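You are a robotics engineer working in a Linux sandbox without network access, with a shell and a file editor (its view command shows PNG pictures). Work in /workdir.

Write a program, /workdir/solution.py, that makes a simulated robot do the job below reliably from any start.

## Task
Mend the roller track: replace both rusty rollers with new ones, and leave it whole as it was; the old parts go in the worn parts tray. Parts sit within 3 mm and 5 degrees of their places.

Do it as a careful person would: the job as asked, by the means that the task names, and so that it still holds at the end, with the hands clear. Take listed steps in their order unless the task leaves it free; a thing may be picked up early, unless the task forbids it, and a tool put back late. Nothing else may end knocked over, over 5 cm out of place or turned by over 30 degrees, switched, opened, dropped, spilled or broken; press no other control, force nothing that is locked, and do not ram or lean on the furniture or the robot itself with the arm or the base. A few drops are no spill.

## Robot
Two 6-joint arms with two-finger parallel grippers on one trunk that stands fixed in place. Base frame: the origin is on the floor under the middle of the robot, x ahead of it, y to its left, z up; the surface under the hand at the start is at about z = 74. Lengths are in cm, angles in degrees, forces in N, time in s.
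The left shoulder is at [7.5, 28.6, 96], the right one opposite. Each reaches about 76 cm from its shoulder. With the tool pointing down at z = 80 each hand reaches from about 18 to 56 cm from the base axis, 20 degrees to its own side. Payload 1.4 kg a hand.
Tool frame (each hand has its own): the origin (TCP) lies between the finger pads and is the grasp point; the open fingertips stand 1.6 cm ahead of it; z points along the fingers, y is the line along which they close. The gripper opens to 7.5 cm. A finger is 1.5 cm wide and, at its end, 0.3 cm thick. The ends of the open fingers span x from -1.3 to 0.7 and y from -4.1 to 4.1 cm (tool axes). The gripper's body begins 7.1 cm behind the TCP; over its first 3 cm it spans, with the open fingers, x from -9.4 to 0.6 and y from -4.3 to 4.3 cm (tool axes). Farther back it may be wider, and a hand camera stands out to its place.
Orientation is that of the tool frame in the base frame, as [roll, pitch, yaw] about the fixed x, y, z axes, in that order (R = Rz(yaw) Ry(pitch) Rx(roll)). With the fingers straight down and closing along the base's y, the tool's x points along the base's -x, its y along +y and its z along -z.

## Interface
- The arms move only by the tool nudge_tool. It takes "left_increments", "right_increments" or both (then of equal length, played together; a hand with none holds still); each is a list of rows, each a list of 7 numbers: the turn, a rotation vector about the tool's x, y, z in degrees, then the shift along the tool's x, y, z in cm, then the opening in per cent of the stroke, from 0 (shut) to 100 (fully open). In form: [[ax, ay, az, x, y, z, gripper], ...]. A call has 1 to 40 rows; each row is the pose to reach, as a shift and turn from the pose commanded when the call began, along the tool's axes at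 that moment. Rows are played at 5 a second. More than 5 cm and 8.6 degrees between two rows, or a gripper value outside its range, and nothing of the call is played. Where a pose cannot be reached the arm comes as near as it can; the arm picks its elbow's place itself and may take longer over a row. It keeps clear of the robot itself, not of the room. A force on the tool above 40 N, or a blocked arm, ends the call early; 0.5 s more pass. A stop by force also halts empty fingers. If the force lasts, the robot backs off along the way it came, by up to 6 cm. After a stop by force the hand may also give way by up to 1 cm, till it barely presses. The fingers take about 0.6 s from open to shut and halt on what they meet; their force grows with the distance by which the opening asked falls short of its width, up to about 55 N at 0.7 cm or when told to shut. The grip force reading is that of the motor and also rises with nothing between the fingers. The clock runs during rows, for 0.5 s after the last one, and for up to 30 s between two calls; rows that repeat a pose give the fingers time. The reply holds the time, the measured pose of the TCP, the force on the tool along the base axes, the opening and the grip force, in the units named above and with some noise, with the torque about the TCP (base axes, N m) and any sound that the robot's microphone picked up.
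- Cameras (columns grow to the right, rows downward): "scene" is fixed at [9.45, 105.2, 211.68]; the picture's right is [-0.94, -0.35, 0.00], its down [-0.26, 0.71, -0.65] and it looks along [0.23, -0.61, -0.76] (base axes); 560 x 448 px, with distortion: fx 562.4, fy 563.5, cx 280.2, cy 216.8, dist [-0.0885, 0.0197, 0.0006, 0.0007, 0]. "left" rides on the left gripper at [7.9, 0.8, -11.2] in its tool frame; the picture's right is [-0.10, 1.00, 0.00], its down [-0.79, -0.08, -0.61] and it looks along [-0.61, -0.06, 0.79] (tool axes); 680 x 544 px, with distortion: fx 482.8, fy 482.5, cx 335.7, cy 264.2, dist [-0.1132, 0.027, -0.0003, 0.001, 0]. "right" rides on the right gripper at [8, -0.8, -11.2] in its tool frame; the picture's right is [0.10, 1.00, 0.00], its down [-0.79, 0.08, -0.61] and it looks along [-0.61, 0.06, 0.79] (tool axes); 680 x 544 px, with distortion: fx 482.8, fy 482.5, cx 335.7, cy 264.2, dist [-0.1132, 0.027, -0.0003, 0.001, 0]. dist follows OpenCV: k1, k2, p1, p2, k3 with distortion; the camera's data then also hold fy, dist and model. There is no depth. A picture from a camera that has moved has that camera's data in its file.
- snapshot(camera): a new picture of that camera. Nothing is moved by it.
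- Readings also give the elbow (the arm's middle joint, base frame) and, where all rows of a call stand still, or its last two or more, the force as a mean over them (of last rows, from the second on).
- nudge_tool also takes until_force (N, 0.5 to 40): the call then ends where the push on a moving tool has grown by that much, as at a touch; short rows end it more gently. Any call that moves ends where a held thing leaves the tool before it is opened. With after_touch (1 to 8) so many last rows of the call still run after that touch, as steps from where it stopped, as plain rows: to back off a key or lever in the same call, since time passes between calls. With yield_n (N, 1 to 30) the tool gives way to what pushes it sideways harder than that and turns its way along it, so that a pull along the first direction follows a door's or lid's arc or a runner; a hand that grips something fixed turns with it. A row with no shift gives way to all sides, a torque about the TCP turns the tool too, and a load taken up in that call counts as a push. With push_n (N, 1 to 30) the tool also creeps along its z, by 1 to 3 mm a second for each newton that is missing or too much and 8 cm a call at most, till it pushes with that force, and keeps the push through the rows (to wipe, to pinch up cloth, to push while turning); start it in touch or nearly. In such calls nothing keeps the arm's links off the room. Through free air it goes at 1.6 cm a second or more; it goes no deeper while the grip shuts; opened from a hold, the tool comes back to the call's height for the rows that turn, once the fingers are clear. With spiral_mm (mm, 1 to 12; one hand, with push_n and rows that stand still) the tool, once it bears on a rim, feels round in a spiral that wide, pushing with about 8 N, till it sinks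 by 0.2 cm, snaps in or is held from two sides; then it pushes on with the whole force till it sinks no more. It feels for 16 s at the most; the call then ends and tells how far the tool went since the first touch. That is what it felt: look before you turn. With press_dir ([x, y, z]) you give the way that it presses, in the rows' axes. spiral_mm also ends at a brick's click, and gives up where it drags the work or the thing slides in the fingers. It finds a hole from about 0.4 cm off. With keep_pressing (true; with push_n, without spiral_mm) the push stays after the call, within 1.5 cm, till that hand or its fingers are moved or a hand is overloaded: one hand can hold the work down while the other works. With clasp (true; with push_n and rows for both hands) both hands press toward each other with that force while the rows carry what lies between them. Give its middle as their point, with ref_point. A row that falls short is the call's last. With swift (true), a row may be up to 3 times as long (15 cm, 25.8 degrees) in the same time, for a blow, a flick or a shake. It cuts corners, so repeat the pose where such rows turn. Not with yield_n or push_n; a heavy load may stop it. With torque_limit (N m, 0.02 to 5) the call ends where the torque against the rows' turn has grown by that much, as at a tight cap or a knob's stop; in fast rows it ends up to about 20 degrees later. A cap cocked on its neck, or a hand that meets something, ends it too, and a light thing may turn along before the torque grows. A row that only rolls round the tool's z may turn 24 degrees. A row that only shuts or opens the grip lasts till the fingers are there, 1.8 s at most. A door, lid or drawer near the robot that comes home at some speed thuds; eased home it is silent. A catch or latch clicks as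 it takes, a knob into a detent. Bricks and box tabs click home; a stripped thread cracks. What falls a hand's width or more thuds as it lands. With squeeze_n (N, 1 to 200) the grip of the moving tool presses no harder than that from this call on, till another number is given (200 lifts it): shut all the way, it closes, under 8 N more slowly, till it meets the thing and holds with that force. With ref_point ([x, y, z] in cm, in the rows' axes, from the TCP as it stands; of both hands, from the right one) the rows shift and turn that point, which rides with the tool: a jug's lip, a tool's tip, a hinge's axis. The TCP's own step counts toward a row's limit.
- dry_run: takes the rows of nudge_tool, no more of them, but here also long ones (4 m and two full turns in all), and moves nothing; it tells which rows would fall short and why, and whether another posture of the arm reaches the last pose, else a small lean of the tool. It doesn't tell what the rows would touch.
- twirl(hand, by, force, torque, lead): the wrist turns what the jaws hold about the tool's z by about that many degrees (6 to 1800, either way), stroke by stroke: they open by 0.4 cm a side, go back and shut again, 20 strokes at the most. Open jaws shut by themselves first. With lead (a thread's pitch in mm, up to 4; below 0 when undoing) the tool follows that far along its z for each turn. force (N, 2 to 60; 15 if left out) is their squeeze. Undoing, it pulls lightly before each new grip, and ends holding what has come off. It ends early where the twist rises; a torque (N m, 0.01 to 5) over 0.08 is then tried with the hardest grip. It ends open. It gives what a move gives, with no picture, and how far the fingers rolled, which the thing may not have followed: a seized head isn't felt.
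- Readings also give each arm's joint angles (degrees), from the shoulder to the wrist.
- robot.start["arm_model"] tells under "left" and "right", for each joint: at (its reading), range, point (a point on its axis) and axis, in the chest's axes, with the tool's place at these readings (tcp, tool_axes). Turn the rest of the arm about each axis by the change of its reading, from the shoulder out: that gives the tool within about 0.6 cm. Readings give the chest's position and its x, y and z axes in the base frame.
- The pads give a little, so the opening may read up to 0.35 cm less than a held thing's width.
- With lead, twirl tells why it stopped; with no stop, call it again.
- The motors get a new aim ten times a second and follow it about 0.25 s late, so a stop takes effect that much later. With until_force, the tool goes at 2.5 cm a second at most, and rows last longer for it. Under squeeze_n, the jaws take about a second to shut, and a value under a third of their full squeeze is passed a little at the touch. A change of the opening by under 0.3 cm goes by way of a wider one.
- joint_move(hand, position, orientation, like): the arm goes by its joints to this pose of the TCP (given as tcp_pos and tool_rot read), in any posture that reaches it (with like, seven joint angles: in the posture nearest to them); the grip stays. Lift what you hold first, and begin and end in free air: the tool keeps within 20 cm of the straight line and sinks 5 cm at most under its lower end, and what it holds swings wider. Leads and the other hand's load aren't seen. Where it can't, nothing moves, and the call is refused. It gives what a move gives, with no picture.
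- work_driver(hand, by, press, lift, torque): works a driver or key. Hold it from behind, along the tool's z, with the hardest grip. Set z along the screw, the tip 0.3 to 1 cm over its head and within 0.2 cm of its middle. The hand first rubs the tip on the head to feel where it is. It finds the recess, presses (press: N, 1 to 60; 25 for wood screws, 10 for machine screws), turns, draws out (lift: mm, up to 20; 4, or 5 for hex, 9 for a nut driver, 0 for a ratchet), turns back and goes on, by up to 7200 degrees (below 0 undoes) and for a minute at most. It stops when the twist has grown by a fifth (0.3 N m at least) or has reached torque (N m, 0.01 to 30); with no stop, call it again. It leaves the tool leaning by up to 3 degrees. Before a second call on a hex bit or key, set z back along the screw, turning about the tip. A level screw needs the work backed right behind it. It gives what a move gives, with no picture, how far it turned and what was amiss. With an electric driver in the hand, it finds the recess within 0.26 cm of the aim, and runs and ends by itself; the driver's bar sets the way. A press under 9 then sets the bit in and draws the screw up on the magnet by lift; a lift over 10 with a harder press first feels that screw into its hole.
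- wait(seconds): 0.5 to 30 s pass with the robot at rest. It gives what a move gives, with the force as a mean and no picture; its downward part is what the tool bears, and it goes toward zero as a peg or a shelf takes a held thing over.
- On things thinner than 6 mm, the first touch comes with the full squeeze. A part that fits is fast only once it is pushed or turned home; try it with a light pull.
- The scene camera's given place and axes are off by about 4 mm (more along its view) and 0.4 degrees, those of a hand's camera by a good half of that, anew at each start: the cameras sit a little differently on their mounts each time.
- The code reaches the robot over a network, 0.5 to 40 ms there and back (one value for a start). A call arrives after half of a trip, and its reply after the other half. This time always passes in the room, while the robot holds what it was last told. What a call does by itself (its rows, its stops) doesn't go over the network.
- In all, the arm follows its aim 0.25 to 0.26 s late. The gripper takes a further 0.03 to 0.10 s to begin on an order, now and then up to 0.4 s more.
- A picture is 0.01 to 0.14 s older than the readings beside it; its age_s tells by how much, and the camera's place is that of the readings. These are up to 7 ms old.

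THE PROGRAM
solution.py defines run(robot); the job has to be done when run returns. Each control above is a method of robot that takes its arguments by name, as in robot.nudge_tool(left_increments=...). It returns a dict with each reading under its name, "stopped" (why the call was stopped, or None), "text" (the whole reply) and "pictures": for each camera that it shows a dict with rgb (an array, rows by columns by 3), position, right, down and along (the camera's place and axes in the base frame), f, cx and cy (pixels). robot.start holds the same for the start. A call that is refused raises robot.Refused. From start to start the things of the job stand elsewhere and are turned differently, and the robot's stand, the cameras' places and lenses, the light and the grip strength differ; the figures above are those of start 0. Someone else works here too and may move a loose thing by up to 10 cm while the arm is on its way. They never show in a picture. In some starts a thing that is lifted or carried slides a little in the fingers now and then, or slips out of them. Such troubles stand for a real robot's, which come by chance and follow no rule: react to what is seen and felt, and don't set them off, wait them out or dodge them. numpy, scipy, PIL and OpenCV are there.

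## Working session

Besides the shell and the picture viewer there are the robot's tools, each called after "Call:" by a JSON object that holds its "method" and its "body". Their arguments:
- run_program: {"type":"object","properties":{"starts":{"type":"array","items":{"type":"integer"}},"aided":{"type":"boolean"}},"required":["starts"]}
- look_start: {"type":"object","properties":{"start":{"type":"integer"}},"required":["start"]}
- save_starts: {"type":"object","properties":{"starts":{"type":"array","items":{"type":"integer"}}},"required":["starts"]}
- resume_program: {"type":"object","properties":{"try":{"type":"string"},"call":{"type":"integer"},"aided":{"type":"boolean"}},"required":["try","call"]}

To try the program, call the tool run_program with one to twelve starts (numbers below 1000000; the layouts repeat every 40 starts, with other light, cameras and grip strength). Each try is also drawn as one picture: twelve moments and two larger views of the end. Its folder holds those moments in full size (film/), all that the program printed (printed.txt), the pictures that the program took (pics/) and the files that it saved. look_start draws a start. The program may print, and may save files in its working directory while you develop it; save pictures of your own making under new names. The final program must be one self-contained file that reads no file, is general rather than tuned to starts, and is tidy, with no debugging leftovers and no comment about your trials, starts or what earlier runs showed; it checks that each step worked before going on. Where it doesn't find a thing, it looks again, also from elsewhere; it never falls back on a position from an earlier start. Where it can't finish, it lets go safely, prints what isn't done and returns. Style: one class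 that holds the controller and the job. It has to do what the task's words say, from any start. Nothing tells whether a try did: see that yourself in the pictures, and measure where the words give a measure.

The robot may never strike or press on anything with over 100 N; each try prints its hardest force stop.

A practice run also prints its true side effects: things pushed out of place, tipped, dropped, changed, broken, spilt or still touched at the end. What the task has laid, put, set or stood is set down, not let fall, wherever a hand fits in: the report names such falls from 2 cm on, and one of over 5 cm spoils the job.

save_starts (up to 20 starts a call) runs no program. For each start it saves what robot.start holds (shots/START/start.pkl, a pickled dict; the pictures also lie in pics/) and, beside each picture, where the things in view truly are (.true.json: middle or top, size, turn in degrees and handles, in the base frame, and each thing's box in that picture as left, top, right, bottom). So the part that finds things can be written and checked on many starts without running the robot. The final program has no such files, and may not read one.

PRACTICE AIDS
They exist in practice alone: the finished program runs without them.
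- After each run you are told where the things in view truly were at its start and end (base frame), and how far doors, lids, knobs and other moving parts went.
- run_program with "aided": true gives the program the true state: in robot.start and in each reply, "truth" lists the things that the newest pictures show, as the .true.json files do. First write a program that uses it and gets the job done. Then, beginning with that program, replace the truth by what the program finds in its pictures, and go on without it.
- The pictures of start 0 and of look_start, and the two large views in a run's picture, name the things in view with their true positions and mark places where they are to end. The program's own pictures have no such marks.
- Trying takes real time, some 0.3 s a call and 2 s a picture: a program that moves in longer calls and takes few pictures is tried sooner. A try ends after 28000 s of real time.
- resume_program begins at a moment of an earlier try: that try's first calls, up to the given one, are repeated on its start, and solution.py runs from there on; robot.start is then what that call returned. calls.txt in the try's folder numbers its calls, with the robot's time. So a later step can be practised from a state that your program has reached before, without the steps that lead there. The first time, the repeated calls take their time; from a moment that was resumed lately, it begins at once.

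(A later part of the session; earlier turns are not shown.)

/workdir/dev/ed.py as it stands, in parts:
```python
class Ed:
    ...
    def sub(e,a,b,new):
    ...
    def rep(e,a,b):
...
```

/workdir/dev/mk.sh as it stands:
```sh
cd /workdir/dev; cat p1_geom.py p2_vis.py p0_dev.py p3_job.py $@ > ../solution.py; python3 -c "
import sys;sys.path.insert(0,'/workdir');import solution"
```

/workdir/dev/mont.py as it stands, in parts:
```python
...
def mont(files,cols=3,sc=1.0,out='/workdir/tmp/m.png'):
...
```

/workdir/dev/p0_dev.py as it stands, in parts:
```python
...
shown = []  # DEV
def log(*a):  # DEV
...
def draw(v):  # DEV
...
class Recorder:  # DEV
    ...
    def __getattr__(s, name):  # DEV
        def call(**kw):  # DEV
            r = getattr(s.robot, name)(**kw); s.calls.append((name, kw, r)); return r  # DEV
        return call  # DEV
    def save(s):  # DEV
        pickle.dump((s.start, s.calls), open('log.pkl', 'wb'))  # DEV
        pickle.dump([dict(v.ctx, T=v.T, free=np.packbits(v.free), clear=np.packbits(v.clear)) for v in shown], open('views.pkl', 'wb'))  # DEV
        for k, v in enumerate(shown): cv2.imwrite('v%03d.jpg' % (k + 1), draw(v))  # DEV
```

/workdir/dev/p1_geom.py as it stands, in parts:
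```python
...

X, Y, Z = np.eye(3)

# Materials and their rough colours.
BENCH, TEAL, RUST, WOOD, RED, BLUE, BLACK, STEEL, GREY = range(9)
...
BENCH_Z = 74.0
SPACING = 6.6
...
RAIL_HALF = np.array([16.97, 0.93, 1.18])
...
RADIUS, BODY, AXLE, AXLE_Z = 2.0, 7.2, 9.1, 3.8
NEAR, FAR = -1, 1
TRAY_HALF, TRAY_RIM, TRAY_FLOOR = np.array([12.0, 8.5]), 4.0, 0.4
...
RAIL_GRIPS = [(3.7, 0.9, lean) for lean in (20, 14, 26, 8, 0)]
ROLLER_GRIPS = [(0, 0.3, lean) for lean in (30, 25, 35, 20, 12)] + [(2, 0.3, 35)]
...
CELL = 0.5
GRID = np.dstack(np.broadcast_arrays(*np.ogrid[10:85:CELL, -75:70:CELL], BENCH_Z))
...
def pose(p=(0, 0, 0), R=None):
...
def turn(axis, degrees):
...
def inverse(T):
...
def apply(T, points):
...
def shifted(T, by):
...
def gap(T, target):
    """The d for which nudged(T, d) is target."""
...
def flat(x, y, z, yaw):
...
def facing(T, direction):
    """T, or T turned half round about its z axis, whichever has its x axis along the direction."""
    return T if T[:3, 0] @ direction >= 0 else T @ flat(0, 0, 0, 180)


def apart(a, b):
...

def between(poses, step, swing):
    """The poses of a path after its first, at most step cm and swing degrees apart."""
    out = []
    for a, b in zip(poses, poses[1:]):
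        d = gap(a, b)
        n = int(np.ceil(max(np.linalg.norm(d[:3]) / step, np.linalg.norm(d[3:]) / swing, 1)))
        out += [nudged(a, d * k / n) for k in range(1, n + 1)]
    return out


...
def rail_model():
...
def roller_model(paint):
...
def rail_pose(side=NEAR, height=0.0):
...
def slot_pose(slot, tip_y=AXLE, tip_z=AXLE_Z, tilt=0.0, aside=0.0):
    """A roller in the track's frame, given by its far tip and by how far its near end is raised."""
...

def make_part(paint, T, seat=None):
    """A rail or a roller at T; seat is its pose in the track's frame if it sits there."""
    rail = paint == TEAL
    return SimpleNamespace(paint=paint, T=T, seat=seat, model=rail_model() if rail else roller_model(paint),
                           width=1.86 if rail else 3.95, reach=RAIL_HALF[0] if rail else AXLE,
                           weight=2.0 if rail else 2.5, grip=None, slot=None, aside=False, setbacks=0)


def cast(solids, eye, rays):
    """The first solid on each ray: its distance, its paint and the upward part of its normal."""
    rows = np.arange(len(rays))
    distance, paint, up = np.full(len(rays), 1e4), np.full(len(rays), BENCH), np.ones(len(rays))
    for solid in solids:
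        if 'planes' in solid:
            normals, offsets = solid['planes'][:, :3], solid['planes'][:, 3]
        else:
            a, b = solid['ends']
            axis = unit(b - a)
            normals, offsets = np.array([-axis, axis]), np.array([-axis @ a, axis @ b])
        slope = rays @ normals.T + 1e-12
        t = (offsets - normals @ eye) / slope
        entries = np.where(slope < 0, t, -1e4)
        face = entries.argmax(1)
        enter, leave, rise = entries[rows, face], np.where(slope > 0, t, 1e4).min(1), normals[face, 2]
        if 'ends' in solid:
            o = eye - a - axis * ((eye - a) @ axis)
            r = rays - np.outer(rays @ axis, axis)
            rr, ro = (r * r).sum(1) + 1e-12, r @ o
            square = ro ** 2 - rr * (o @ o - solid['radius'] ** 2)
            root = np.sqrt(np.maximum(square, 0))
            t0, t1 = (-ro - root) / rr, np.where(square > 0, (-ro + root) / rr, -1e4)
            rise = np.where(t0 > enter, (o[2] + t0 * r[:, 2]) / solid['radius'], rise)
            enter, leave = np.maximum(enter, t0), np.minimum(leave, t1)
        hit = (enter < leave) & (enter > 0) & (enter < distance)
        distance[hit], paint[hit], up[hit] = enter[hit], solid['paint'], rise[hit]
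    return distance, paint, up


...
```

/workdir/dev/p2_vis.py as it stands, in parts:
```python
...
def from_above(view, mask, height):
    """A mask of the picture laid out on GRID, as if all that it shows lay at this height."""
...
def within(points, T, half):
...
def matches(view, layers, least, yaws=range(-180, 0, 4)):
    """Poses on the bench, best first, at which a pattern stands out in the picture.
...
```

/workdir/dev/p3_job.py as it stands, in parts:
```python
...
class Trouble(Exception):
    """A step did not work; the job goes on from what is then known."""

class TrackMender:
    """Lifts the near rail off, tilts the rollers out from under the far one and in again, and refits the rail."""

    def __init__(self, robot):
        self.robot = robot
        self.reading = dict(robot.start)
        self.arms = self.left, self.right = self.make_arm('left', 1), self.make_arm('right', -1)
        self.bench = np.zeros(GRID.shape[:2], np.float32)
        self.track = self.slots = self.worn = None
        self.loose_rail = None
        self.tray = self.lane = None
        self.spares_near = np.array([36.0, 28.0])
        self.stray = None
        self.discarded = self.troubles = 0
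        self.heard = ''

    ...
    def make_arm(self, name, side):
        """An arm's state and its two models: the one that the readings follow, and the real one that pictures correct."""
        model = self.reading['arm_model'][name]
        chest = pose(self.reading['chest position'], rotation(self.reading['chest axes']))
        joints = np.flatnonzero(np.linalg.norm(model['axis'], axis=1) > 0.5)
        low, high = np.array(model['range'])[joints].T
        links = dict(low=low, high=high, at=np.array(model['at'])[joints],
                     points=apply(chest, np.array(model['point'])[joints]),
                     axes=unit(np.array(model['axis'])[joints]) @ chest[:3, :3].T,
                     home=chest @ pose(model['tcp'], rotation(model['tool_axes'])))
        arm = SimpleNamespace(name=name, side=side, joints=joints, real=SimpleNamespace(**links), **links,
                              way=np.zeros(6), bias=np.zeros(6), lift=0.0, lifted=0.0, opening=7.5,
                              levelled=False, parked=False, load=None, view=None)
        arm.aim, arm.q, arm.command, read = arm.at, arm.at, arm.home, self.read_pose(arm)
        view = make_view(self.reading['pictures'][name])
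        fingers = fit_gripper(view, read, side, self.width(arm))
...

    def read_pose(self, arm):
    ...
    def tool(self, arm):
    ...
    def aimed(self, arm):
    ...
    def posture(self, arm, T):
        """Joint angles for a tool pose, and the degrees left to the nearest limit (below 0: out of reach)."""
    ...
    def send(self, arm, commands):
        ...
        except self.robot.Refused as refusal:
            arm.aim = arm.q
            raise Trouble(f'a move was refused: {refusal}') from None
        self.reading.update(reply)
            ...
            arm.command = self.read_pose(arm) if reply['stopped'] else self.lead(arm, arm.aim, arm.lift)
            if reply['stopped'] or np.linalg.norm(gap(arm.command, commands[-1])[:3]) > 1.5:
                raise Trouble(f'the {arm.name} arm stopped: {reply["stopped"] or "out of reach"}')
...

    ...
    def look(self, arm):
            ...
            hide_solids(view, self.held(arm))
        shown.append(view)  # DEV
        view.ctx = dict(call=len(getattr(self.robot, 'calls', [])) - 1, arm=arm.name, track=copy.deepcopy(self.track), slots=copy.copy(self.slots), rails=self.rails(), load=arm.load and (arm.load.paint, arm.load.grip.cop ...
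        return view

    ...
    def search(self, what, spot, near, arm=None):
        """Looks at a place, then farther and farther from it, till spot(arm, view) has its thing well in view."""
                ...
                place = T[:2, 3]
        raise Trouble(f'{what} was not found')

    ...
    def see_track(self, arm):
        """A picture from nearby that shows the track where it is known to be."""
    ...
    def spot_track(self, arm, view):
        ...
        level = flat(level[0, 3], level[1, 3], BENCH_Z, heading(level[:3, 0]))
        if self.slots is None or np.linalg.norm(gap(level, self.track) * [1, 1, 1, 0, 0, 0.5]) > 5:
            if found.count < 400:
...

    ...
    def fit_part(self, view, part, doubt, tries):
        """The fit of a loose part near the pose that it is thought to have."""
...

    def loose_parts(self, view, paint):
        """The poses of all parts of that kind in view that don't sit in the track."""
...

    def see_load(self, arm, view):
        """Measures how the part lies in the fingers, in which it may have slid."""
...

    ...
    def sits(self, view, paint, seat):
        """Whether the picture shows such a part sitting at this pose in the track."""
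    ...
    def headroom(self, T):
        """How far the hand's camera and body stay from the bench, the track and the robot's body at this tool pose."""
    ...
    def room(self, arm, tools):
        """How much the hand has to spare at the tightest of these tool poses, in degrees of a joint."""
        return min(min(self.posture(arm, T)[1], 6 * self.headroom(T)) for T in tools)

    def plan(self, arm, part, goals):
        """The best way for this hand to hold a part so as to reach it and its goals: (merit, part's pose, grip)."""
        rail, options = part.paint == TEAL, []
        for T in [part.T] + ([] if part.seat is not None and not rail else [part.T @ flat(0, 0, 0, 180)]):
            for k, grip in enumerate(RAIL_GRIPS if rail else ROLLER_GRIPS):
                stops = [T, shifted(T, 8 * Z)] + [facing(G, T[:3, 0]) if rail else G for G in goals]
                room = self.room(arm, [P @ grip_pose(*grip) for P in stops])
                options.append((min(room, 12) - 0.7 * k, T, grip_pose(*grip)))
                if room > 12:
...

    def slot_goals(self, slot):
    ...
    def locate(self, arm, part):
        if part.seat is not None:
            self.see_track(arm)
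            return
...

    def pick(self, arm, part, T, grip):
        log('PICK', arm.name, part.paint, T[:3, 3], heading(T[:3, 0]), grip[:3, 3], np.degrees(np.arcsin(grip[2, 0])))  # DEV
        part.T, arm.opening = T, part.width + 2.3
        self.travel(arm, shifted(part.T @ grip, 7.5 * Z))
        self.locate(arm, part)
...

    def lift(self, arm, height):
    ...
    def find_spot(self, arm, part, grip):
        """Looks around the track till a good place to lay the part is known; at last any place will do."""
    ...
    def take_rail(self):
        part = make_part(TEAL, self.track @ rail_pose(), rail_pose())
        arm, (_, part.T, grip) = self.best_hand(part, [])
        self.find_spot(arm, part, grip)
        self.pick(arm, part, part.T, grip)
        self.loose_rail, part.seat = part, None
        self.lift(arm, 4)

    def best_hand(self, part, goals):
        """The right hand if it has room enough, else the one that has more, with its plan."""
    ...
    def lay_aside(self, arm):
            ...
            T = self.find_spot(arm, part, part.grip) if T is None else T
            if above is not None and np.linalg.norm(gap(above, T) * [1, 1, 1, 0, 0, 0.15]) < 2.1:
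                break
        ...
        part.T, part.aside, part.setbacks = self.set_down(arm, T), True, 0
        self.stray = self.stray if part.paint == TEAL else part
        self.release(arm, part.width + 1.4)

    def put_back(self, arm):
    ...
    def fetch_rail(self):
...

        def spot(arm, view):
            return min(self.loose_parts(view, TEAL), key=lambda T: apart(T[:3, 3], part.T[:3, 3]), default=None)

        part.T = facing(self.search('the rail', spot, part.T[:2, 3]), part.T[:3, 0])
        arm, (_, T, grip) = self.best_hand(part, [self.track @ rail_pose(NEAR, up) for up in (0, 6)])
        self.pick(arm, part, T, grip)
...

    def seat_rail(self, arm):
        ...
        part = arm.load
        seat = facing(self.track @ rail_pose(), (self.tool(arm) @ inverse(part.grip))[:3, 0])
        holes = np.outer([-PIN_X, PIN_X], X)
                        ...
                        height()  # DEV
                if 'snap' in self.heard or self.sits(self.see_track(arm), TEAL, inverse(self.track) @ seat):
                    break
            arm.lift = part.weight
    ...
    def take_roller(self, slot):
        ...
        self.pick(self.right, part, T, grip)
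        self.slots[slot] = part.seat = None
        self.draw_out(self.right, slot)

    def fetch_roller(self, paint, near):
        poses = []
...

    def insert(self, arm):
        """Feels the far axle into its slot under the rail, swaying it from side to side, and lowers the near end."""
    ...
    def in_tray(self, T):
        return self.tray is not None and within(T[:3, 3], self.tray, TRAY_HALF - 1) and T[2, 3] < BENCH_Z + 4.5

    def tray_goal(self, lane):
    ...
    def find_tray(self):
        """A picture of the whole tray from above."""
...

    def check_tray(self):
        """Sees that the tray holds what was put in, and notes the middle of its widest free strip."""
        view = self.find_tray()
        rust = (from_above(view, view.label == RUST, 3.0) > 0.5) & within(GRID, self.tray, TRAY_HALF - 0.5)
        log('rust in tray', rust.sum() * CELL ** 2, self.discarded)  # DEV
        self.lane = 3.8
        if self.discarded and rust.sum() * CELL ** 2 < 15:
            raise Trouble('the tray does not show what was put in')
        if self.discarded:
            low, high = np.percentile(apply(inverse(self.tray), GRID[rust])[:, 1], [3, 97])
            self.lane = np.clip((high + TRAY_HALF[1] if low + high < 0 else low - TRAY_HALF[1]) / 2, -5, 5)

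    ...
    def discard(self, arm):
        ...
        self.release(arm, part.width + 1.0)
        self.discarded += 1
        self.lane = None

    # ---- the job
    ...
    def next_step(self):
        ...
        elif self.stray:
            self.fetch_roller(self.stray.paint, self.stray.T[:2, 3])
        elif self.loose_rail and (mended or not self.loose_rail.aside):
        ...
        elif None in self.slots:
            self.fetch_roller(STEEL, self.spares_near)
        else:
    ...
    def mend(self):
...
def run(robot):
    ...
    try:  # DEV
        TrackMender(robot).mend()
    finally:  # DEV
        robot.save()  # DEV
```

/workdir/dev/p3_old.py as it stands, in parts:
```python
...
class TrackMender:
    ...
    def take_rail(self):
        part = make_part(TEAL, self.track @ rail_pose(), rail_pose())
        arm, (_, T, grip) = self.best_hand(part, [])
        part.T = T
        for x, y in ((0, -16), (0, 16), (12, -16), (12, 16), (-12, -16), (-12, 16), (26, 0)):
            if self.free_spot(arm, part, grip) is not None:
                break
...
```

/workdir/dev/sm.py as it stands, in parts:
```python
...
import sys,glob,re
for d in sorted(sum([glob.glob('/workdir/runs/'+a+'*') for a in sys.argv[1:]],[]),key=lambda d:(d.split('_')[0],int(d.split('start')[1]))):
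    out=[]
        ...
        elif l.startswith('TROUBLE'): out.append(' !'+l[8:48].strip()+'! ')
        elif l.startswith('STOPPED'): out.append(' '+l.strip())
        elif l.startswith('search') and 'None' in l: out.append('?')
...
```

```bash
cd /workdir/runs; grep -l "left the tool\|lost its part" */dev.txt; for d in $(grep -l "left the tool" 009*/dev.txt 010*/dev.txt 012_start14/dev.txt); do echo == $d; grep -B4 -A9 -m1 "STOPPED.*held thing\|STOPPED.*left the" $d | cut -c1-150; done; ls -la --time-style=full-iso 012_start14/dev.txt 012_start18/dev.txt 012_start25/dev.txt 012_start6/dev.txt 012_start23/dev.txt 012_start30/dev.txt 012_start14/solution.py
```

```text
009_start8/dev.txt
010_start14/dev.txt
012_start14/dev.txt
012_start23/dev.txt
012_start28/dev.txt
== 009_start8/dev.txt
== 010_start14/dev.txt
== 012_start14/dev.txt
  move r t 36.7 at [41.51 -6.46 84.28] off [ 0.03 -0.   -0.02  0.09 -0.31  0.2 ] F [0.3, -0.9, -0.1] w 4.22
  track 6 [-0.09  0.02  0.01 -0.04  0.07  0.01] sup 0.69 437
  move r t 38.7 at [41.48 -6.4  80.68] off [ 0.    0.07 -0.02  0.13 -0.1   0.2 ] F [0.2, -0.7, 1.3] w 4.22
HEARD pop 42.4
STOPPED 42.4 [41.91 -6.12 85.41] [ 3.33 -8.42 11.41] 1 stopped in row 7 (right hand): the held thing left the tool; the commanded pose is now the
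TROUBLE the right arm stopped: stopped in row 7 (right hand): the held thing left the tool; the commanded pose is now the measured one
  move r t 44.8 at [ 38.04 -12.3   97.43] off [ 0.06  0.03 -0.02 -0.11 -0.01 -0.15] F [-0.1, -0.1, -0.2] w 7.45
  part 7 [43.59  2.39 75.31] [ 0.09 -1.11  0.11  1.87  2.7  -1.  ] sup 0.59 26 [0.93 0.21 0.66 2.54 2.45 0.72]
  part 7 [43.4  -1.8  75.18] [ 0.4  -0.3  -0.02 -1.97  1.29  1.69] sup 0.70 21 [0.38 0.18 0.64 2.97 1.96 0.59]
  part 7 [44.05  5.95 74.46] [ 0.05 -2.55 -0.74 -4.15  3.05  1.22] sup 0.42 23 [0.44 0.19 0.68 2.71 1.41 0.46]
  part 7 [43.08 -7.74 74.94] [ 0.08 -0.74 -0.26 -0.46  1.33 -1.82] sup 0.50 10 [0.75 0.23 0.7  3.   3.6  1.06]
  part 7 [44.36 11.75 74.69] [-0.14 -1.75 -0.51 -2.29  2.58  1.8 ] sup 0.21 21 [0.76 0.15 0.63 2.49 2.55 0.75]
  part 7 [ 63.65 -10.73  75.28] [ 1.15 -0.73  0.08 -3.34  1.99  2.93] sup 1.00 33 [1.3  0.67 0.67 3.   2.78 2.75]
  part 7 [64.18 -4.69 75.12] [ 0.68 -0.69 -0.08 -3.35  1.98  2.94] sup 0.97 33 [1.3  0.67 0.67 3.   2.78 2.75]
-rw-r--r-- 1 agent agent 18122 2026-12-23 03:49:27.471058185 +0000 012_start14/dev.txt
-rw-r--r-- 1 agent agent 69164 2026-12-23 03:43:54.590531906 +0000 012_start14/solution.py
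-rw-r--r-- 1 agent agent 16397 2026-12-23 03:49:21.182566482 +0000 012_start18/dev.txt
-rw-r--r-- 1 agent agent 20714 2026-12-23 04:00:11.479085349 +0000 012_start23/dev.txt
-rw-r--r-- 1 agent agent 14162 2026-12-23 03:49:26.295058136 +0000 012_start25/dev.txt
-rw-r--r-- 1 agent agent 22900 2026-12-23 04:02:06.831090214 +0000 012_start30/dev.txt
-rw-r--r-- 1 agent agent 22497 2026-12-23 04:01:01.619087463 +0000 012_start6/dev.txt
```

```bash
cd /workdir/dev; grep -n "TROUBLE" ../runs/009_start8/dev.txt | head -3; grep -B6 -A6 -m1 "TROUBLE" ../runs/009_start8/dev.txt | cut -c1-150; grep -A22 -m1 TROUBLE ../runs/012_start14/dev.txt | grep -v "part 7" | cut -c1-150; ls ../runs/012_start14/pics | head -30 | tr '\n' ' '; ls ../runs/009_start8/ | tr '\n' ' ' | cut -c1-300
```

```text
54:TROUBLE the right arm stopped: stopped in row 7 (right hand): the held thing left the tool; the commanded pose is now the measured one
263:TROUBLE the rail was not found
340:TROUBLE the rail was not found
right_elbow: [14.49, -22.61, 120.7]
right joints allow a turn about the tool's z of: [160.0, -80.0]
chest position: [-0.0, -0.01, 96.01]
chest axes: [[1.0, 0.0, 0.0], [0.0, 1.0, 0.0], [0.0, 0.0, 1.0]]
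heard: pop
stopped in row 7 (right hand): the held thing left the tool; the commanded pose is now the measured one
TROUBLE the right arm stopped: stopped in row 7 (right hand): the held thing left the tool; the commanded pose is now the measured one
PICK right 2 [42.76  2.55 77.8 ] 166.91899242953195 [0.  0.  0.3] -29.999999999999996
  move r t 39.6 at [42.67  2.42 85.48] off [-0.09 -0.13 -0.12 -0.11  0.24  0.24] lag [ 0.08  0.16 -0.52  0.24  0.17  0.31] F [-1.4, -2.5, 0.4] w 6.28
  track 6 [ 0.43  0.22 -0.18 -0.04 -0.85 -0.14] sup 0.83 403
  move r t 41.2 at [42.67  2.59 81.63] off [-0.1   0.04 -0.07  0.11  0.04 -0.06] lag [-0.08  0.05 -0.25  0.16  0.07 -0.19] F [-0.3, 0.9, 1.0] w 6.28
  track 7 [ 0.01 -0.02 -0.01  0.08  0.02  0.06] sup 0.75 270
  move r t 43.1 at [42.68  2.64 78.05] off [-0.08  0.09 -0.05  0.04  0.02 -0.22] lag [-0.15 -0.14  0.15 -0.16 -0.06 -0.4 ] F [0.4, 0.4, 0.3] w 6.28
TROUBLE the right arm stopped: stopped in row 7 (right hand): the held thing left the tool; the commanded pose is now the measured one
  move r t 44.8 at [ 38.04 -12.3   97.43] off [ 0.06  0.03 -0.02 -0.11 -0.01 -0.15] F [-0.1, -0.1, -0.2] w 7.45
search the rail 7 [42.11 -2.44] [42.16 -3.1  79.78]
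PICK right 1 [42.16 -3.1  79.78] -93.58971228434521 [3.7 0.  0.9] -20.0
000_left.json 000_left.png 000_right.json 000_right.png 000_scene.json 000_scene.png 004_right.json 004_right.png 006_right.json 006_right.png 007_scene.json 007_scene.png 011_left.json 011_left.png 015_right.json 015_right.png 016_scene.json 016_scene.png 019_right.json 019_right.png 021_right.json 021_right.png 027_right.json 027_right.png 030_right.json 030_right.png 032_right.json 032_right.png 038_right.json 038_right.png calls.txt dev.txt film film.png log.pkl pics printed.txt solution.py v001.jpg v002.jpg v003.jpg v004.jpg v005.jpg v006.jpg v007.jpg v008.jpg v009.jpg v010.jpg v011.jpg v012.jpg v013.jpg v014.jpg v015.jpg v016.jpg v017.jpg v018.jpg v019.jpg v020.jpg v021.jpg v022.jpg v023.jpg v024.jpg v025.jpg v026.j
```

```bash
cd /workdir/dev; grep -A16 -m1 "search the rail 7" ../runs/012_start14/dev.txt | cut -c1-150; grep -n "search the rail\|PICK\|TROUBLE" ../runs/010_start14/dev.txt | head -8; python3 - <<'E'
from mont import mont
import glob
r='/workdir/runs/'
mont([r+'012_start14/pics/027_right.png',r+'012_start14/pics/030_right.png',r+'010_start14/v011.jpg',r+'009_start8/v006.jpg',r+'009_start8/v009.jpg',r+'009_start8/v012.jpg'],3,0.6)
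E
```

```text
search the rail 7 [42.11 -2.44] [42.16 -3.1  79.78]
PICK right 1 [42.16 -3.1  79.78] -93.58971228434521 [3.7 0.  0.9] -20.0
  move r t 51.0 at [42.01 -6.74 88.12] off [ 0.09  0.06 -0.06 -0.19 -0.15  0.11] F [0.6, 1.7, 1.4] w 4.15
  part 8 [41.74 -2.82 79.89] [-0.42  0.28  0.11 -0.02  0.58  0.44] sup 0.97 107 [0.24 0.05 0.15 2.01 0.45 0.08]
  move r t 52.4 at [41.51 -6.47 84.43] off [-0.02  0.04  0.05  0.2   0.04  0.18] F [0.2, 0.0, 0.1] w 4.15
  part 9 [41.66 -2.67 79.78] [-0.08  0.14 -0.11  0.2  -0.26 -0.12] sup 0.93 108 [0.23 0.04 0.09 2.16 0.35 0.06]
  move r t 54.3 at [41.45 -6.33 80.65] off [ 0.01  0.04 -0.01  0.12  0.12  0.23] F [0.4, -0.4, 1.7] w 4.15
  move r t 57.5 at [41.52 -6.19 84.93] off [ 0.08  0.19  0.28  0.46 -0.44  0.13] F [0.7, 0.2, -2.4] w 1.84
  spot 2.8739613890199163 [34.   -2.5  75.18] -93.185290216302 [  0.16 -16.52]
  move r t 60.2 at [33.89 -6.   85.2 ] off [ 0.1   0.13  0.19  0.31 -0.25  0.15] F [0.5, -0.6, -0.6] w 1.84
  load 10 [3.59 0.01 0.75] -20.4 sup 0.85 55 [0.08 0.02 0.07 0.92 0.28 0.07]
  spot 2.8739613890199163 [34.   -2.5  75.18] -93.185290216302 [  0.16 -16.52]
LAY [  0.16 -16.52   1.18] 0.0
  move r t 61.1 at [33.65 -6.05 82.84] off [-0.16  0.03 -0.08 -0.18  0.34  0.3 ] F [-0.4, -1.1, -0.6] w 1.84
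  move r t 62.5 at [33.74 -5.97 76.9 ] off [-0.07  0.12 -0.03 -0.06  0.16  0.14] F [0.0, 0.2, -1.2] w 1.84
  move r t 64.4 at [33.69 -5.93 75.94] off [-0.12  0.16  0.41  0.25 -0.02  0.18] F [-2.0, -1.4, 5.9] w 1.84
  move r t 67.5 at [33.7  -5.99 81.37] off [-0.11  0.09 -0.15 -0.07  0.34  0.21] F [-0.3, -0.6, -1.3] w 3.26
33:PICK right 1 [41.65 -3.6  79.8 ] -87.44624124458267 [3.7 0.  0.9] -20.0
46:TROUBLE the right arm stopped: stopped in row 6 (right hand): the held thing left the tool; the commanded pose is now the measured one
63:search the rail 9 [34.87 -3.59] None
72:search the rail 10 (28, -11) [33.2  -3.85 74.96]
83:search the rail 11 [33.2  -3.85] [33.98 -3.95 74.79]
84:PICK right 1 [33.98 -3.95 74.79] -87.96756002475544 [3.7 0.  0.9] -20.0
98:PICK right 2 [50.17  3.39 77.8 ] -177.44624124458267 [2.  0.  0.3] -35.0
117:PICK right 2 [50.76 -9.8  77.8 ] -177.44624124458267 [0.  0.  0.3] -29.999999999999996
```

View /workdir/tmp/m.png

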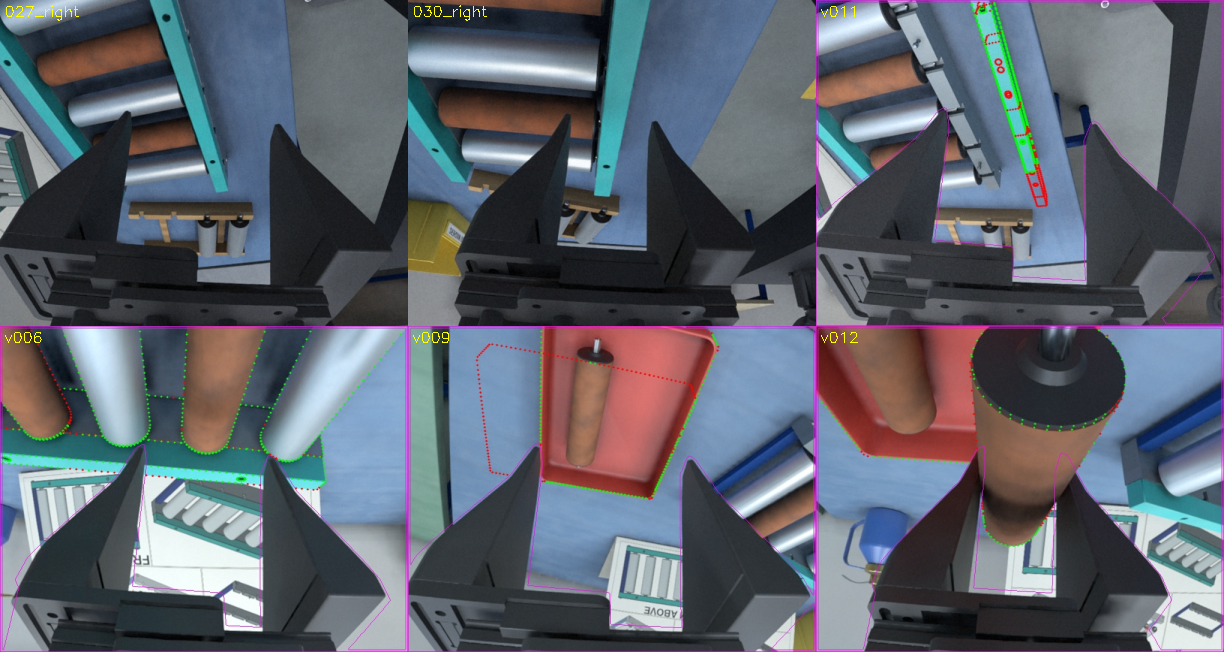

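```bash
cd /workdir/dev; ls ../runs/009_start8/film; python3 - <<'E'
from mont import mont
import glob
r='/workdir/runs/'
f=sorted(glob.glob(r+'009_start8/film/*'))
mont([f[0],f[1],f[-1],r+'009_start8/v005.jpg',r+'009_start8/v027.jpg',r+'009_start8/v030.jpg'],3,0.6)
E
```

```text
00_0s.png
01_24s.png
02_47s.png
03_77s.png
04_104s.png
05_134s.png
06_178s.png
07_230s.png
08_295s.png
09_398s.png
10_499s.png
11_605s.png
```

View /workdir/tmp/m.png

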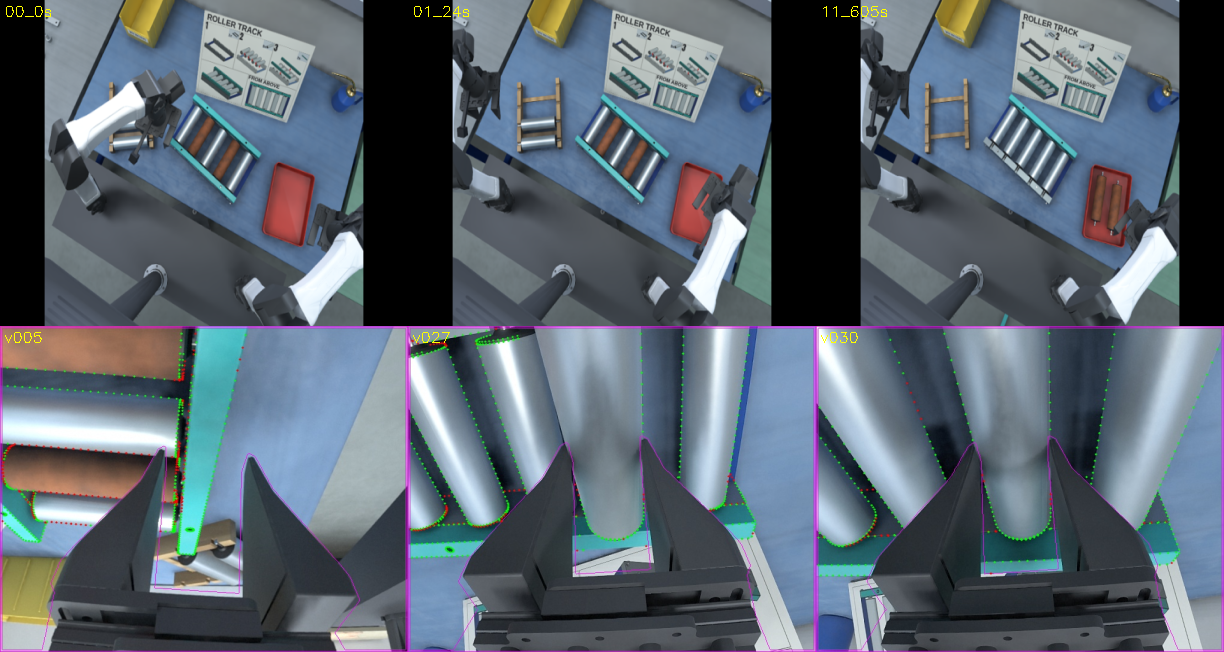

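```bash
cd /workdir/runs; grep -h "rust in tray" 012*/dev.txt 010*/dev.txt | awk '$5>0{print $5, $4}' | sort -n | awk '{printf "%s:%s ", $1,$2}'; echo; grep -h "^  tray" 012*/dev.txt | awk '{print $NF}' | sort -n | awk '{printf "%d ", $1}'
```

```text
1:55.0 1:56.25 1:56.75 1:58.0 1:58.0 1:58.25 1:58.5 1:59.0 1:59.5 1:59.75 1:59.75 1:60.0 1:60.0 1:60.25 1:61.5 1:61.5 1:61.75 1:62.25 1:63.75 1:63.75 1:65.75 1:65.75 2:113.75 2:115.25 2:115.25 2:115.75 2:116.0 2:116.0 2:118.5 2:118.5 2:119.0 2:119.5 2:119.5 2:120.0 2:120.75 2:121.25 2:121.25 2:122.0 2:122.25 2:124.25 2:124.5 2:125.5 2:127.0 
72 74 75 77 78 78 84 85 87 87 88 89 94 96 104 108 108 109 115 118 119 122 135 135 199 215 234 235 237 240 242 242 242 242 250 250 254 255 267 295 296 299 301 302 302 302 305 306 306 306 308 312 316 358 361 362 364 366 377 379 381 387 388 389 390 393 
```

```bash
cd /workdir/dev; cat > e34.py <<'E'
from ed import Ed
e=Ed('p3_job.py')
# blocked poses
e.rep("levelled=False, parked=False, load=None, view=None)","levelled=False, parked=False, load=None, view=None, blocked=[])")
e.rep('''            arm.aim = arm.q
            arm.command = self.read_pose(arm) if''','''            arm.blocked += [] if reply['stopped'] else [self.aimed(arm)]
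            arm.aim = arm.q
            arm.command = self.read_pose(arm) if''')
e.rep('''        return min(min(self.posture(arm, T)[1], 6 * self.headroom(T)) for T in tools)
''','''        if any(mismatch(T, blocked, 0.3) < 2 for T in tools for blocked in arm.blocked):
            return -5
        return min(min(self.posture(arm, T)[1], 6 * self.headroom(T)) for T in tools)
''')
e.rep("np.linalg.norm(gap(level, self.track) * [1, 1, 1, 0, 0, 0.5]) > 5","mismatch(level, self.track, 0.5) > 5")
e.rep("np.linalg.norm(gap(above, T) * [1, 1, 1, 0, 0, 0.15]) < 2.1","mismatch(above, T, 0.15) < 2.1")
e.rep("np.linalg.norm(gap(arm.command, commands[-1])[:3]) > 1.5","mismatch(arm.command, commands[-1], 0) > 1.5")
# rail keeps its way round
e.sub("        rail, options = part.paint == TEAL, []","                room = self.room(arm, [P @",'''        rail, options = part.paint == TEAL, []
        for way in [np.eye(4)] + [HALF_TURN] * (rail or part.seat is None):
            T = part.T @ way
            for k, grip in enumerate(RAIL_GRIPS if rail else ROLLER_GRIPS):
                stops = [T, shifted(T, 8 * Z)] + [G @ way if rail else G for G in goals]
''')
e.rep('''        part.T, arm.opening = T, part.width + 2.3
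''','''        if T[:3, 0] @ part.T[:3, 0] < 0:
            part.home = part.home @ HALF_TURN
        part.T, arm.opening = T, part.width + 2.3
''')
e.rep('''        arm, (_, part.T, grip) = self.best_hand(part, [])
        self.find_spot(arm, part, grip)
        self.pick(arm, part, part.T, grip)
''','''        arm, (_, T, grip) = self.best_hand(part, [])
        self.find_spot(arm, part, grip)
        self.pick(arm, part, T, grip)
''')
e.rep("[self.track @ rail_pose(NEAR, up) for up in (0, 6)]","[self.track @ shifted(part.home, up * Z) for up in (0, 6)]")
e.rep("seat = facing(self.track @ rail_pose(), (self.tool(arm) @ inverse(part.grip))[:3, 0])","seat = self.track @ part.home")
e.rep("self.sits(self.see_track(arm), TEAL, inverse(self.track) @ seat):\n                    break","self.sits(self.see_track(arm), TEAL, part.home):\n                    break")
e.rep("self.sits(self.see_track(arm), TEAL, inverse(self.track) @ seat):\n            raise","self.sits(self.see_track(arm), TEAL, part.home):\n            raise")
e.rep("self.loose_rail, part.seat = part, None","self.loose_rail, part.seated = part, False")
e.rep("(rail or part.seat is None)","(rail or not part.seated)")
e.rep("        if part.seat is not None:\n","        if part.seated:\n")
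e.rep("        self.slots[slot] = part.seat = None\n","        self.slots[slot], part.slot, part.seated = None, slot, False\n")
# strays
e.sub("    def loose_parts(self, view, paint):","    def see_load(",'''    def loose_parts(self, view, paint, fallen):
        """The poses of the parts of that kind in view that don't sit in the track; a fallen one may lie high or aslant."""
        seats = [slot_pose(slot) for slot, there in enumerate(self.slots) if there == paint] + [rail_pose(FAR)]
        taken = [(self.track @ seat)[:3, 3] for seat in seats]
        low, slant, half = (1.2, 10, (17, 1.1)) if paint == TEAL else (2.6, 19, (7, 1.0 if paint == STEEL else 1.8))
        fits, out = [], []
        for height, tilts in [(low, [0])] + [(7.0, [0]), (4.2, [slant, -slant])] * fallen:
            for T in matches(view, [(paint, height + 0.8, half, [(0, 0)])], 0.3):
                if all(apart(T[:3, 3], p) > 2 for p in taken):
                    fits += [self.fit_part(view, make_part(paint, T @ pose(height * Z, turn(Y, tilt))), 1.3, 4)
                             for tilt in tilts]
        for found in sorted(fits, key=merit, reverse=True):
            if (found.support > 0.62 and found.count > 60 and found.sigma[:3].max() < 0.35
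                    and -1 < found.T[2, 3] - BENCH_Z < 11 and all(apart(found.T[:3, 3], p) > 2.5 for p in taken)):
                out.append(found.T)
                taken.append(found.T[:3, 3])
        return out

''')
e.rep("min(self.loose_parts(view, TEAL), key","min(self.loose_parts(view, TEAL, not part.aside or self.troubles > 0), key")
e.sub("    def fetch_roller(self, paint, near):","    def insert(self, arm):",'''    def fetch_spare(self):
        poses = []

        def spot(arm, view):
            poses[:] = sorted(self.loose_parts(view, STEEL, self.troubles > 0), key=lambda T: apart(T[:3, 3], self.spares_near))
            return poses[0] if poses else None

        self.take_loose(STEEL, self.search('a new roller', spot, self.spares_near), True)
        self.spares_near = poses[:2][-1][:2, 3]

    def fetch_stray(self):
        """Picks up again the roller that was laid aside or lost; one that is nowhere to be seen is given up."""
        stray = self.stray

        def spot(arm, view):
            poses = [T for T in self.loose_parts(view, stray.paint, not stray.aside) if not self.in_tray(T)]
            return min(poses, key=lambda T: apart(T[:3, 3], stray.T[:3, 3]), default=None)

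        stray.setbacks += 1
        try:
            stray.T = self.search('a stray roller', spot, stray.T[:2, 3])
        except NotFound:
            self.stray = None
            raise
        x, y, z = max(apply(inverse(self.track) @ stray.T, [-AXLE * X, AXLE * X]), key=lambda tip: tip[1])
        slot = round(x / SPACING) + 2
        if slot in range(5) and self.slots[slot] is None and abs(y - AXLE) < 1.3 and abs(z - AXLE_Z) < 0.9:
            self.slots[slot], self.stray = stray.paint, None
            self.take_roller(slot)
        else:
            self.take_loose(stray.paint, stray.T, not stray.aside)

    def take_loose(self, paint, T, hand_over):
        """Picks a roller up; with hand_over, by a hand that only passes it on if none can bring it to its goal."""
        part = make_part(paint, T)
        part.slot = max(k for k in range(5) if self.slots[k] is None) if paint == STEEL else None
        goals = self.slot_goals(part.slot) if paint == STEEL else [self.tray_goal(self.lane)]
        arm, (room, T, grip) = self.best_hand(part, goals)
        log('option', part.slot, arm.name, room)  # DEV
        if room < 3 and hand_over:
            arm, (room, T, grip) = self.best_hand(part, [])
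            part.setbacks = 2
            self.find_spot(arm, part, grip)
        self.pick(arm, part, T, grip)
        self.stray = None
        self.lift(arm, 3)

''')
e.rep("        stray.setbacks += 1\n","")
e.rep('''        return self.tray is not None and within(T[:3, 3], self.tray, TRAY_HALF - 1) and T[2, 3] < BENCH_Z + 4.5
''','''        ends = apply(T, [-BODY * X, BODY * X])
        return within(ends, self.tray, TRAY_HALF).all() and ends[:, 2].max() < BENCH_Z + TRAY_RIM + 0.5
''')
e.sub("    def check_tray(self):","        if self.discarded:\n",'''    def check_tray(self):
        """Counts the rollers in the tray by the rust that it shows, and notes the middle of its widest free strip."""
        view = self.find_tray()
        rust = (from_above(view, view.label == RUST, 3.0) > 0.5) & within(GRID, self.tray, TRAY_HALF - 0.5)
        self.discarded, self.lane = round(rust.sum() * CELL ** 2 / (4 * RADIUS * BODY)), 3.8
        log('rust in tray', rust.sum() * CELL ** 2, self.discarded)  # DEV
        if self.discarded + self.slots.count(RUST) < len(self.worn):
            self.stray = self.stray or make_part(RUST, self.tray)
        elif self.stray and self.stray.paint == RUST:
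            self.stray = None
''')
e.rep("        self.discarded += 1\n        self.lane = None\n","        self.lane = None\n")
e.rep("            self.fetch_roller(self.stray.paint, self.stray.T[:2, 3])","            self.fetch_stray()")
e.rep("            self.fetch_roller(STEEL, self.spares_near)","            self.fetch_spare()")
e.rep('''                self.stray = self.stray if part.paint == TEAL else part
            elif part:''','''                self.stray = self.stray if part.paint == TEAL else part
                self.lane = None if part.paint == RUST else self.lane
            elif part:''')
e.rep('''class TrackMender:''','''class NotFound(Trouble):
    """A thing was looked for all over the bench in vain."""


class TrackMender:''')
e.rep("raise Trouble(f'{what} was not found')","raise NotFound(f'{what} was not found')")
# DEV: flush old views
e.rep("        shown.append(view)  # DEV\n","        flush(); shown.append(view)  # DEV\n")
e.save()

e=Ed('p1_geom.py')
e.rep('''def between(poses''','''def mismatch(A, B, per_degree):
    """How far two poses are apart in cm, with each degree counted as that many."""
    return np.linalg.norm(gap(A, B) * np.repeat([1, per_degree], 3))


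def between(poses''')
e.rep("T @ flat(0, 0, 0, 180)","T @ HALF_TURN")
e.rep("X, Y, Z = np.eye(3)\n","X, Y, Z = np.eye(3)\nHALF_TURN = np.diag([-1.0, -1, 1, 1])\n")
e.sub("def make_part(","def cast(",'''def make_part(paint, T, home=None):
    """A rail or a roller at T; home is its pose in the track's frame if it sits there."""
    rail = paint == TEAL
    return SimpleNamespace(paint=paint, T=T, home=np.eye(4) if home is None else home, seated=home is not None,
                           model=rail_model() if rail else roller_model(paint), width=1.86 if rail else 3.95,
                           reach=RAIL_HALF[0] if rail else AXLE, weight=2.0 if rail else 2.5,
                           grip=None, slot=None, aside=False, setbacks=0)


''')
e.save()

e=Ed('p0_dev.py')
e.sub("        pickle.dump([dict(v.ctx","@@@@","") if 0 else None
e.save()
s=open('p0_dev.py').read()
i=s.index("        pickle.dump([dict(v.ctx")
s=s[:i]+'''        flush(); pickle.dump(shown, open('views.pkl', 'wb'))  # DEV
def flush():  # DEV
    if shown and not isinstance(shown[-1], dict):  # DEV
        v = shown[-1]; cv2.imwrite('v%03d.jpg' % len(shown), draw(v))  # DEV
        shown[-1] = dict(v.ctx, T=v.T, free=np.packbits(v.free), clear=np.packbits(v.clear))  # DEV
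'''
open('p0_dev.py','w').write(s)
E
python3 e34.py && sh mk.sh && grep -n "\.seat\b" p3_job.py; cat ed.py
```

```text
class Ed:
    def __init__(e,f): e.f=f;e.s=open(f).read()
    def sub(e,a,b,new):
        assert e.s.count(a)==1,(a,e.s.count(a))
        i=e.s.index(a);j=e.s.index(b,i+1);e.s=e.s[:i]+new+e.s[j:]
    def rep(e,a,b):
        assert e.s.count(a)==1,(a,e.s.count(a));e.s=e.s.replace(a,b)
    def save(e): open(e.f,'w').write(e.s)
```

```bash
cd /workdir/dev; cat > e35.py <<'E'
from ed import Ed
e=Ed('p0_dev.py')
e.rep('''            r = getattr(s.robot, name)(**kw); s.calls.append((name, kw, r)); return r  # DEV
''','''            r = s.inject(kw) if name == 'nudge_tool' and s.fault else None  # DEV
            r = r or getattr(s.robot, name)(**kw); s.calls.append((name, kw, r)); return r  # DEV
''')
e.rep('''    def save(s):  # DEV''','''    fault, seen = None, ()  # DEV
    def arm_fault(s, m):  # DEV
        kinds = open('/workdir/dev/fault.txt').read().split(); rng = np.random.default_rng(); s.m = m  # DEV
        if kinds:  # DEV
            k = rng.choice(kinds); s.fault = ({'T': TEAL, 'R': RUST, 'S': STEEL}[k[0]], int(k[1]), rng.uniform(3.5, 7), k[2:]); log('FAULT', k, s.fault)  # DEV
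    def inject(s, kw):  # DEV
        (key, rows), = kw.items(); arm = s.m.left if key[0] == 'l' else s.m.right; paint, nth, h, late = s.fault  # DEV
        if not arm.load or arm.load.paint != paint: return None  # DEV
        if not any(g is arm.load.model and z == arm.load.T[2, 3] for g, z, _ in s.seen): s.seen += ((arm.load.model, arm.load.T[2, 3], arm.command[2, 3]),)  # DEV
        if len(s.seen) < nth: return None  # DEV
        for k, row in enumerate(rows):  # DEV
            T = arm.command @ pose(row[3:6], turn(row[:3], 1))  # DEV
            over = within(T[:3, 3], s.m.tray if paint == RUST else s.m.track, (13, 11))  # DEV
            if (T[2, 3] > s.seen[-1][2] + h) if not late else (over and T[2, 3] < arm.command[2, 3] - 1 and T[2, 3] < 78.5 + h):  # DEV
                s.fault = None; log('DROP', inverse(s.m.track)[:3] @ T[:, 3])  # DEV
                r = dict(s.robot.nudge_tool(**{key: rows[:k + 1] + [row[:6] + [100 * (arm.load.width + 0.5) / 7.5]] * 4 + [row] * 3}))  # DEV
                r.update({'stopped': 'injected', arm.name + '_tcp_pos': T[:3, 3], arm.name + '_tool_rot': Rotation.from_matrix(T[:3, :3]).as_euler('xyz', degrees=True)})  # DEV
                return r  # DEV
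    def save(s):  # DEV''')
e.save()
e=Ed('p3_job.py')
e.rep("        TrackMender(robot).mend()\n","        mender = TrackMender(robot); robot.arm_fault(mender); mender.mend()  # DEV\n")
e.rep("        robot.save()  # DEV","        robot.save()  # DEV\n    return  # DEV\n    TrackMender(robot).mend()")
e.save()
e=Ed('sm.py')
e.rep("        elif l.startswith('STOPPED'): out.append(' '+l.strip())","        elif l.startswith('STOPPED') and 'injected' not in l: out.append(' '+l.strip()[:150])\n        elif l.startswith('FAULT'): out.append('<'+l.split()[1]+'>')\n        elif l.startswith('DROP'): out.append(' DROP%s'%[round(a,1) for a in v])")
e.rep("for d in sorted(sum([glob.glob('/workdir/runs/'+a+'*') for a in sys.argv[1:]],[])","for d in sorted(sum([glob.glob('/workdir/runs/'+a+('' if 'start' in a else '*')) for a in sys.argv[1:]],[])")
e.save()
E
python3 e35.py; echo "R1 R2 R1 R1L R2L S1L S2L S2 T1 T2 T2L" > fault.txt; sh mk.sh; tail -8 ../solution.py
```

```text
def run(robot):
    robot = Recorder(robot)  # DEV
    try:  # DEV
        mender = TrackMender(robot); robot.arm_fault(mender); mender.mend()  # DEV
    finally:  # DEV
        robot.save()  # DEV
    return  # DEV
    TrackMender(robot).mend()
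```

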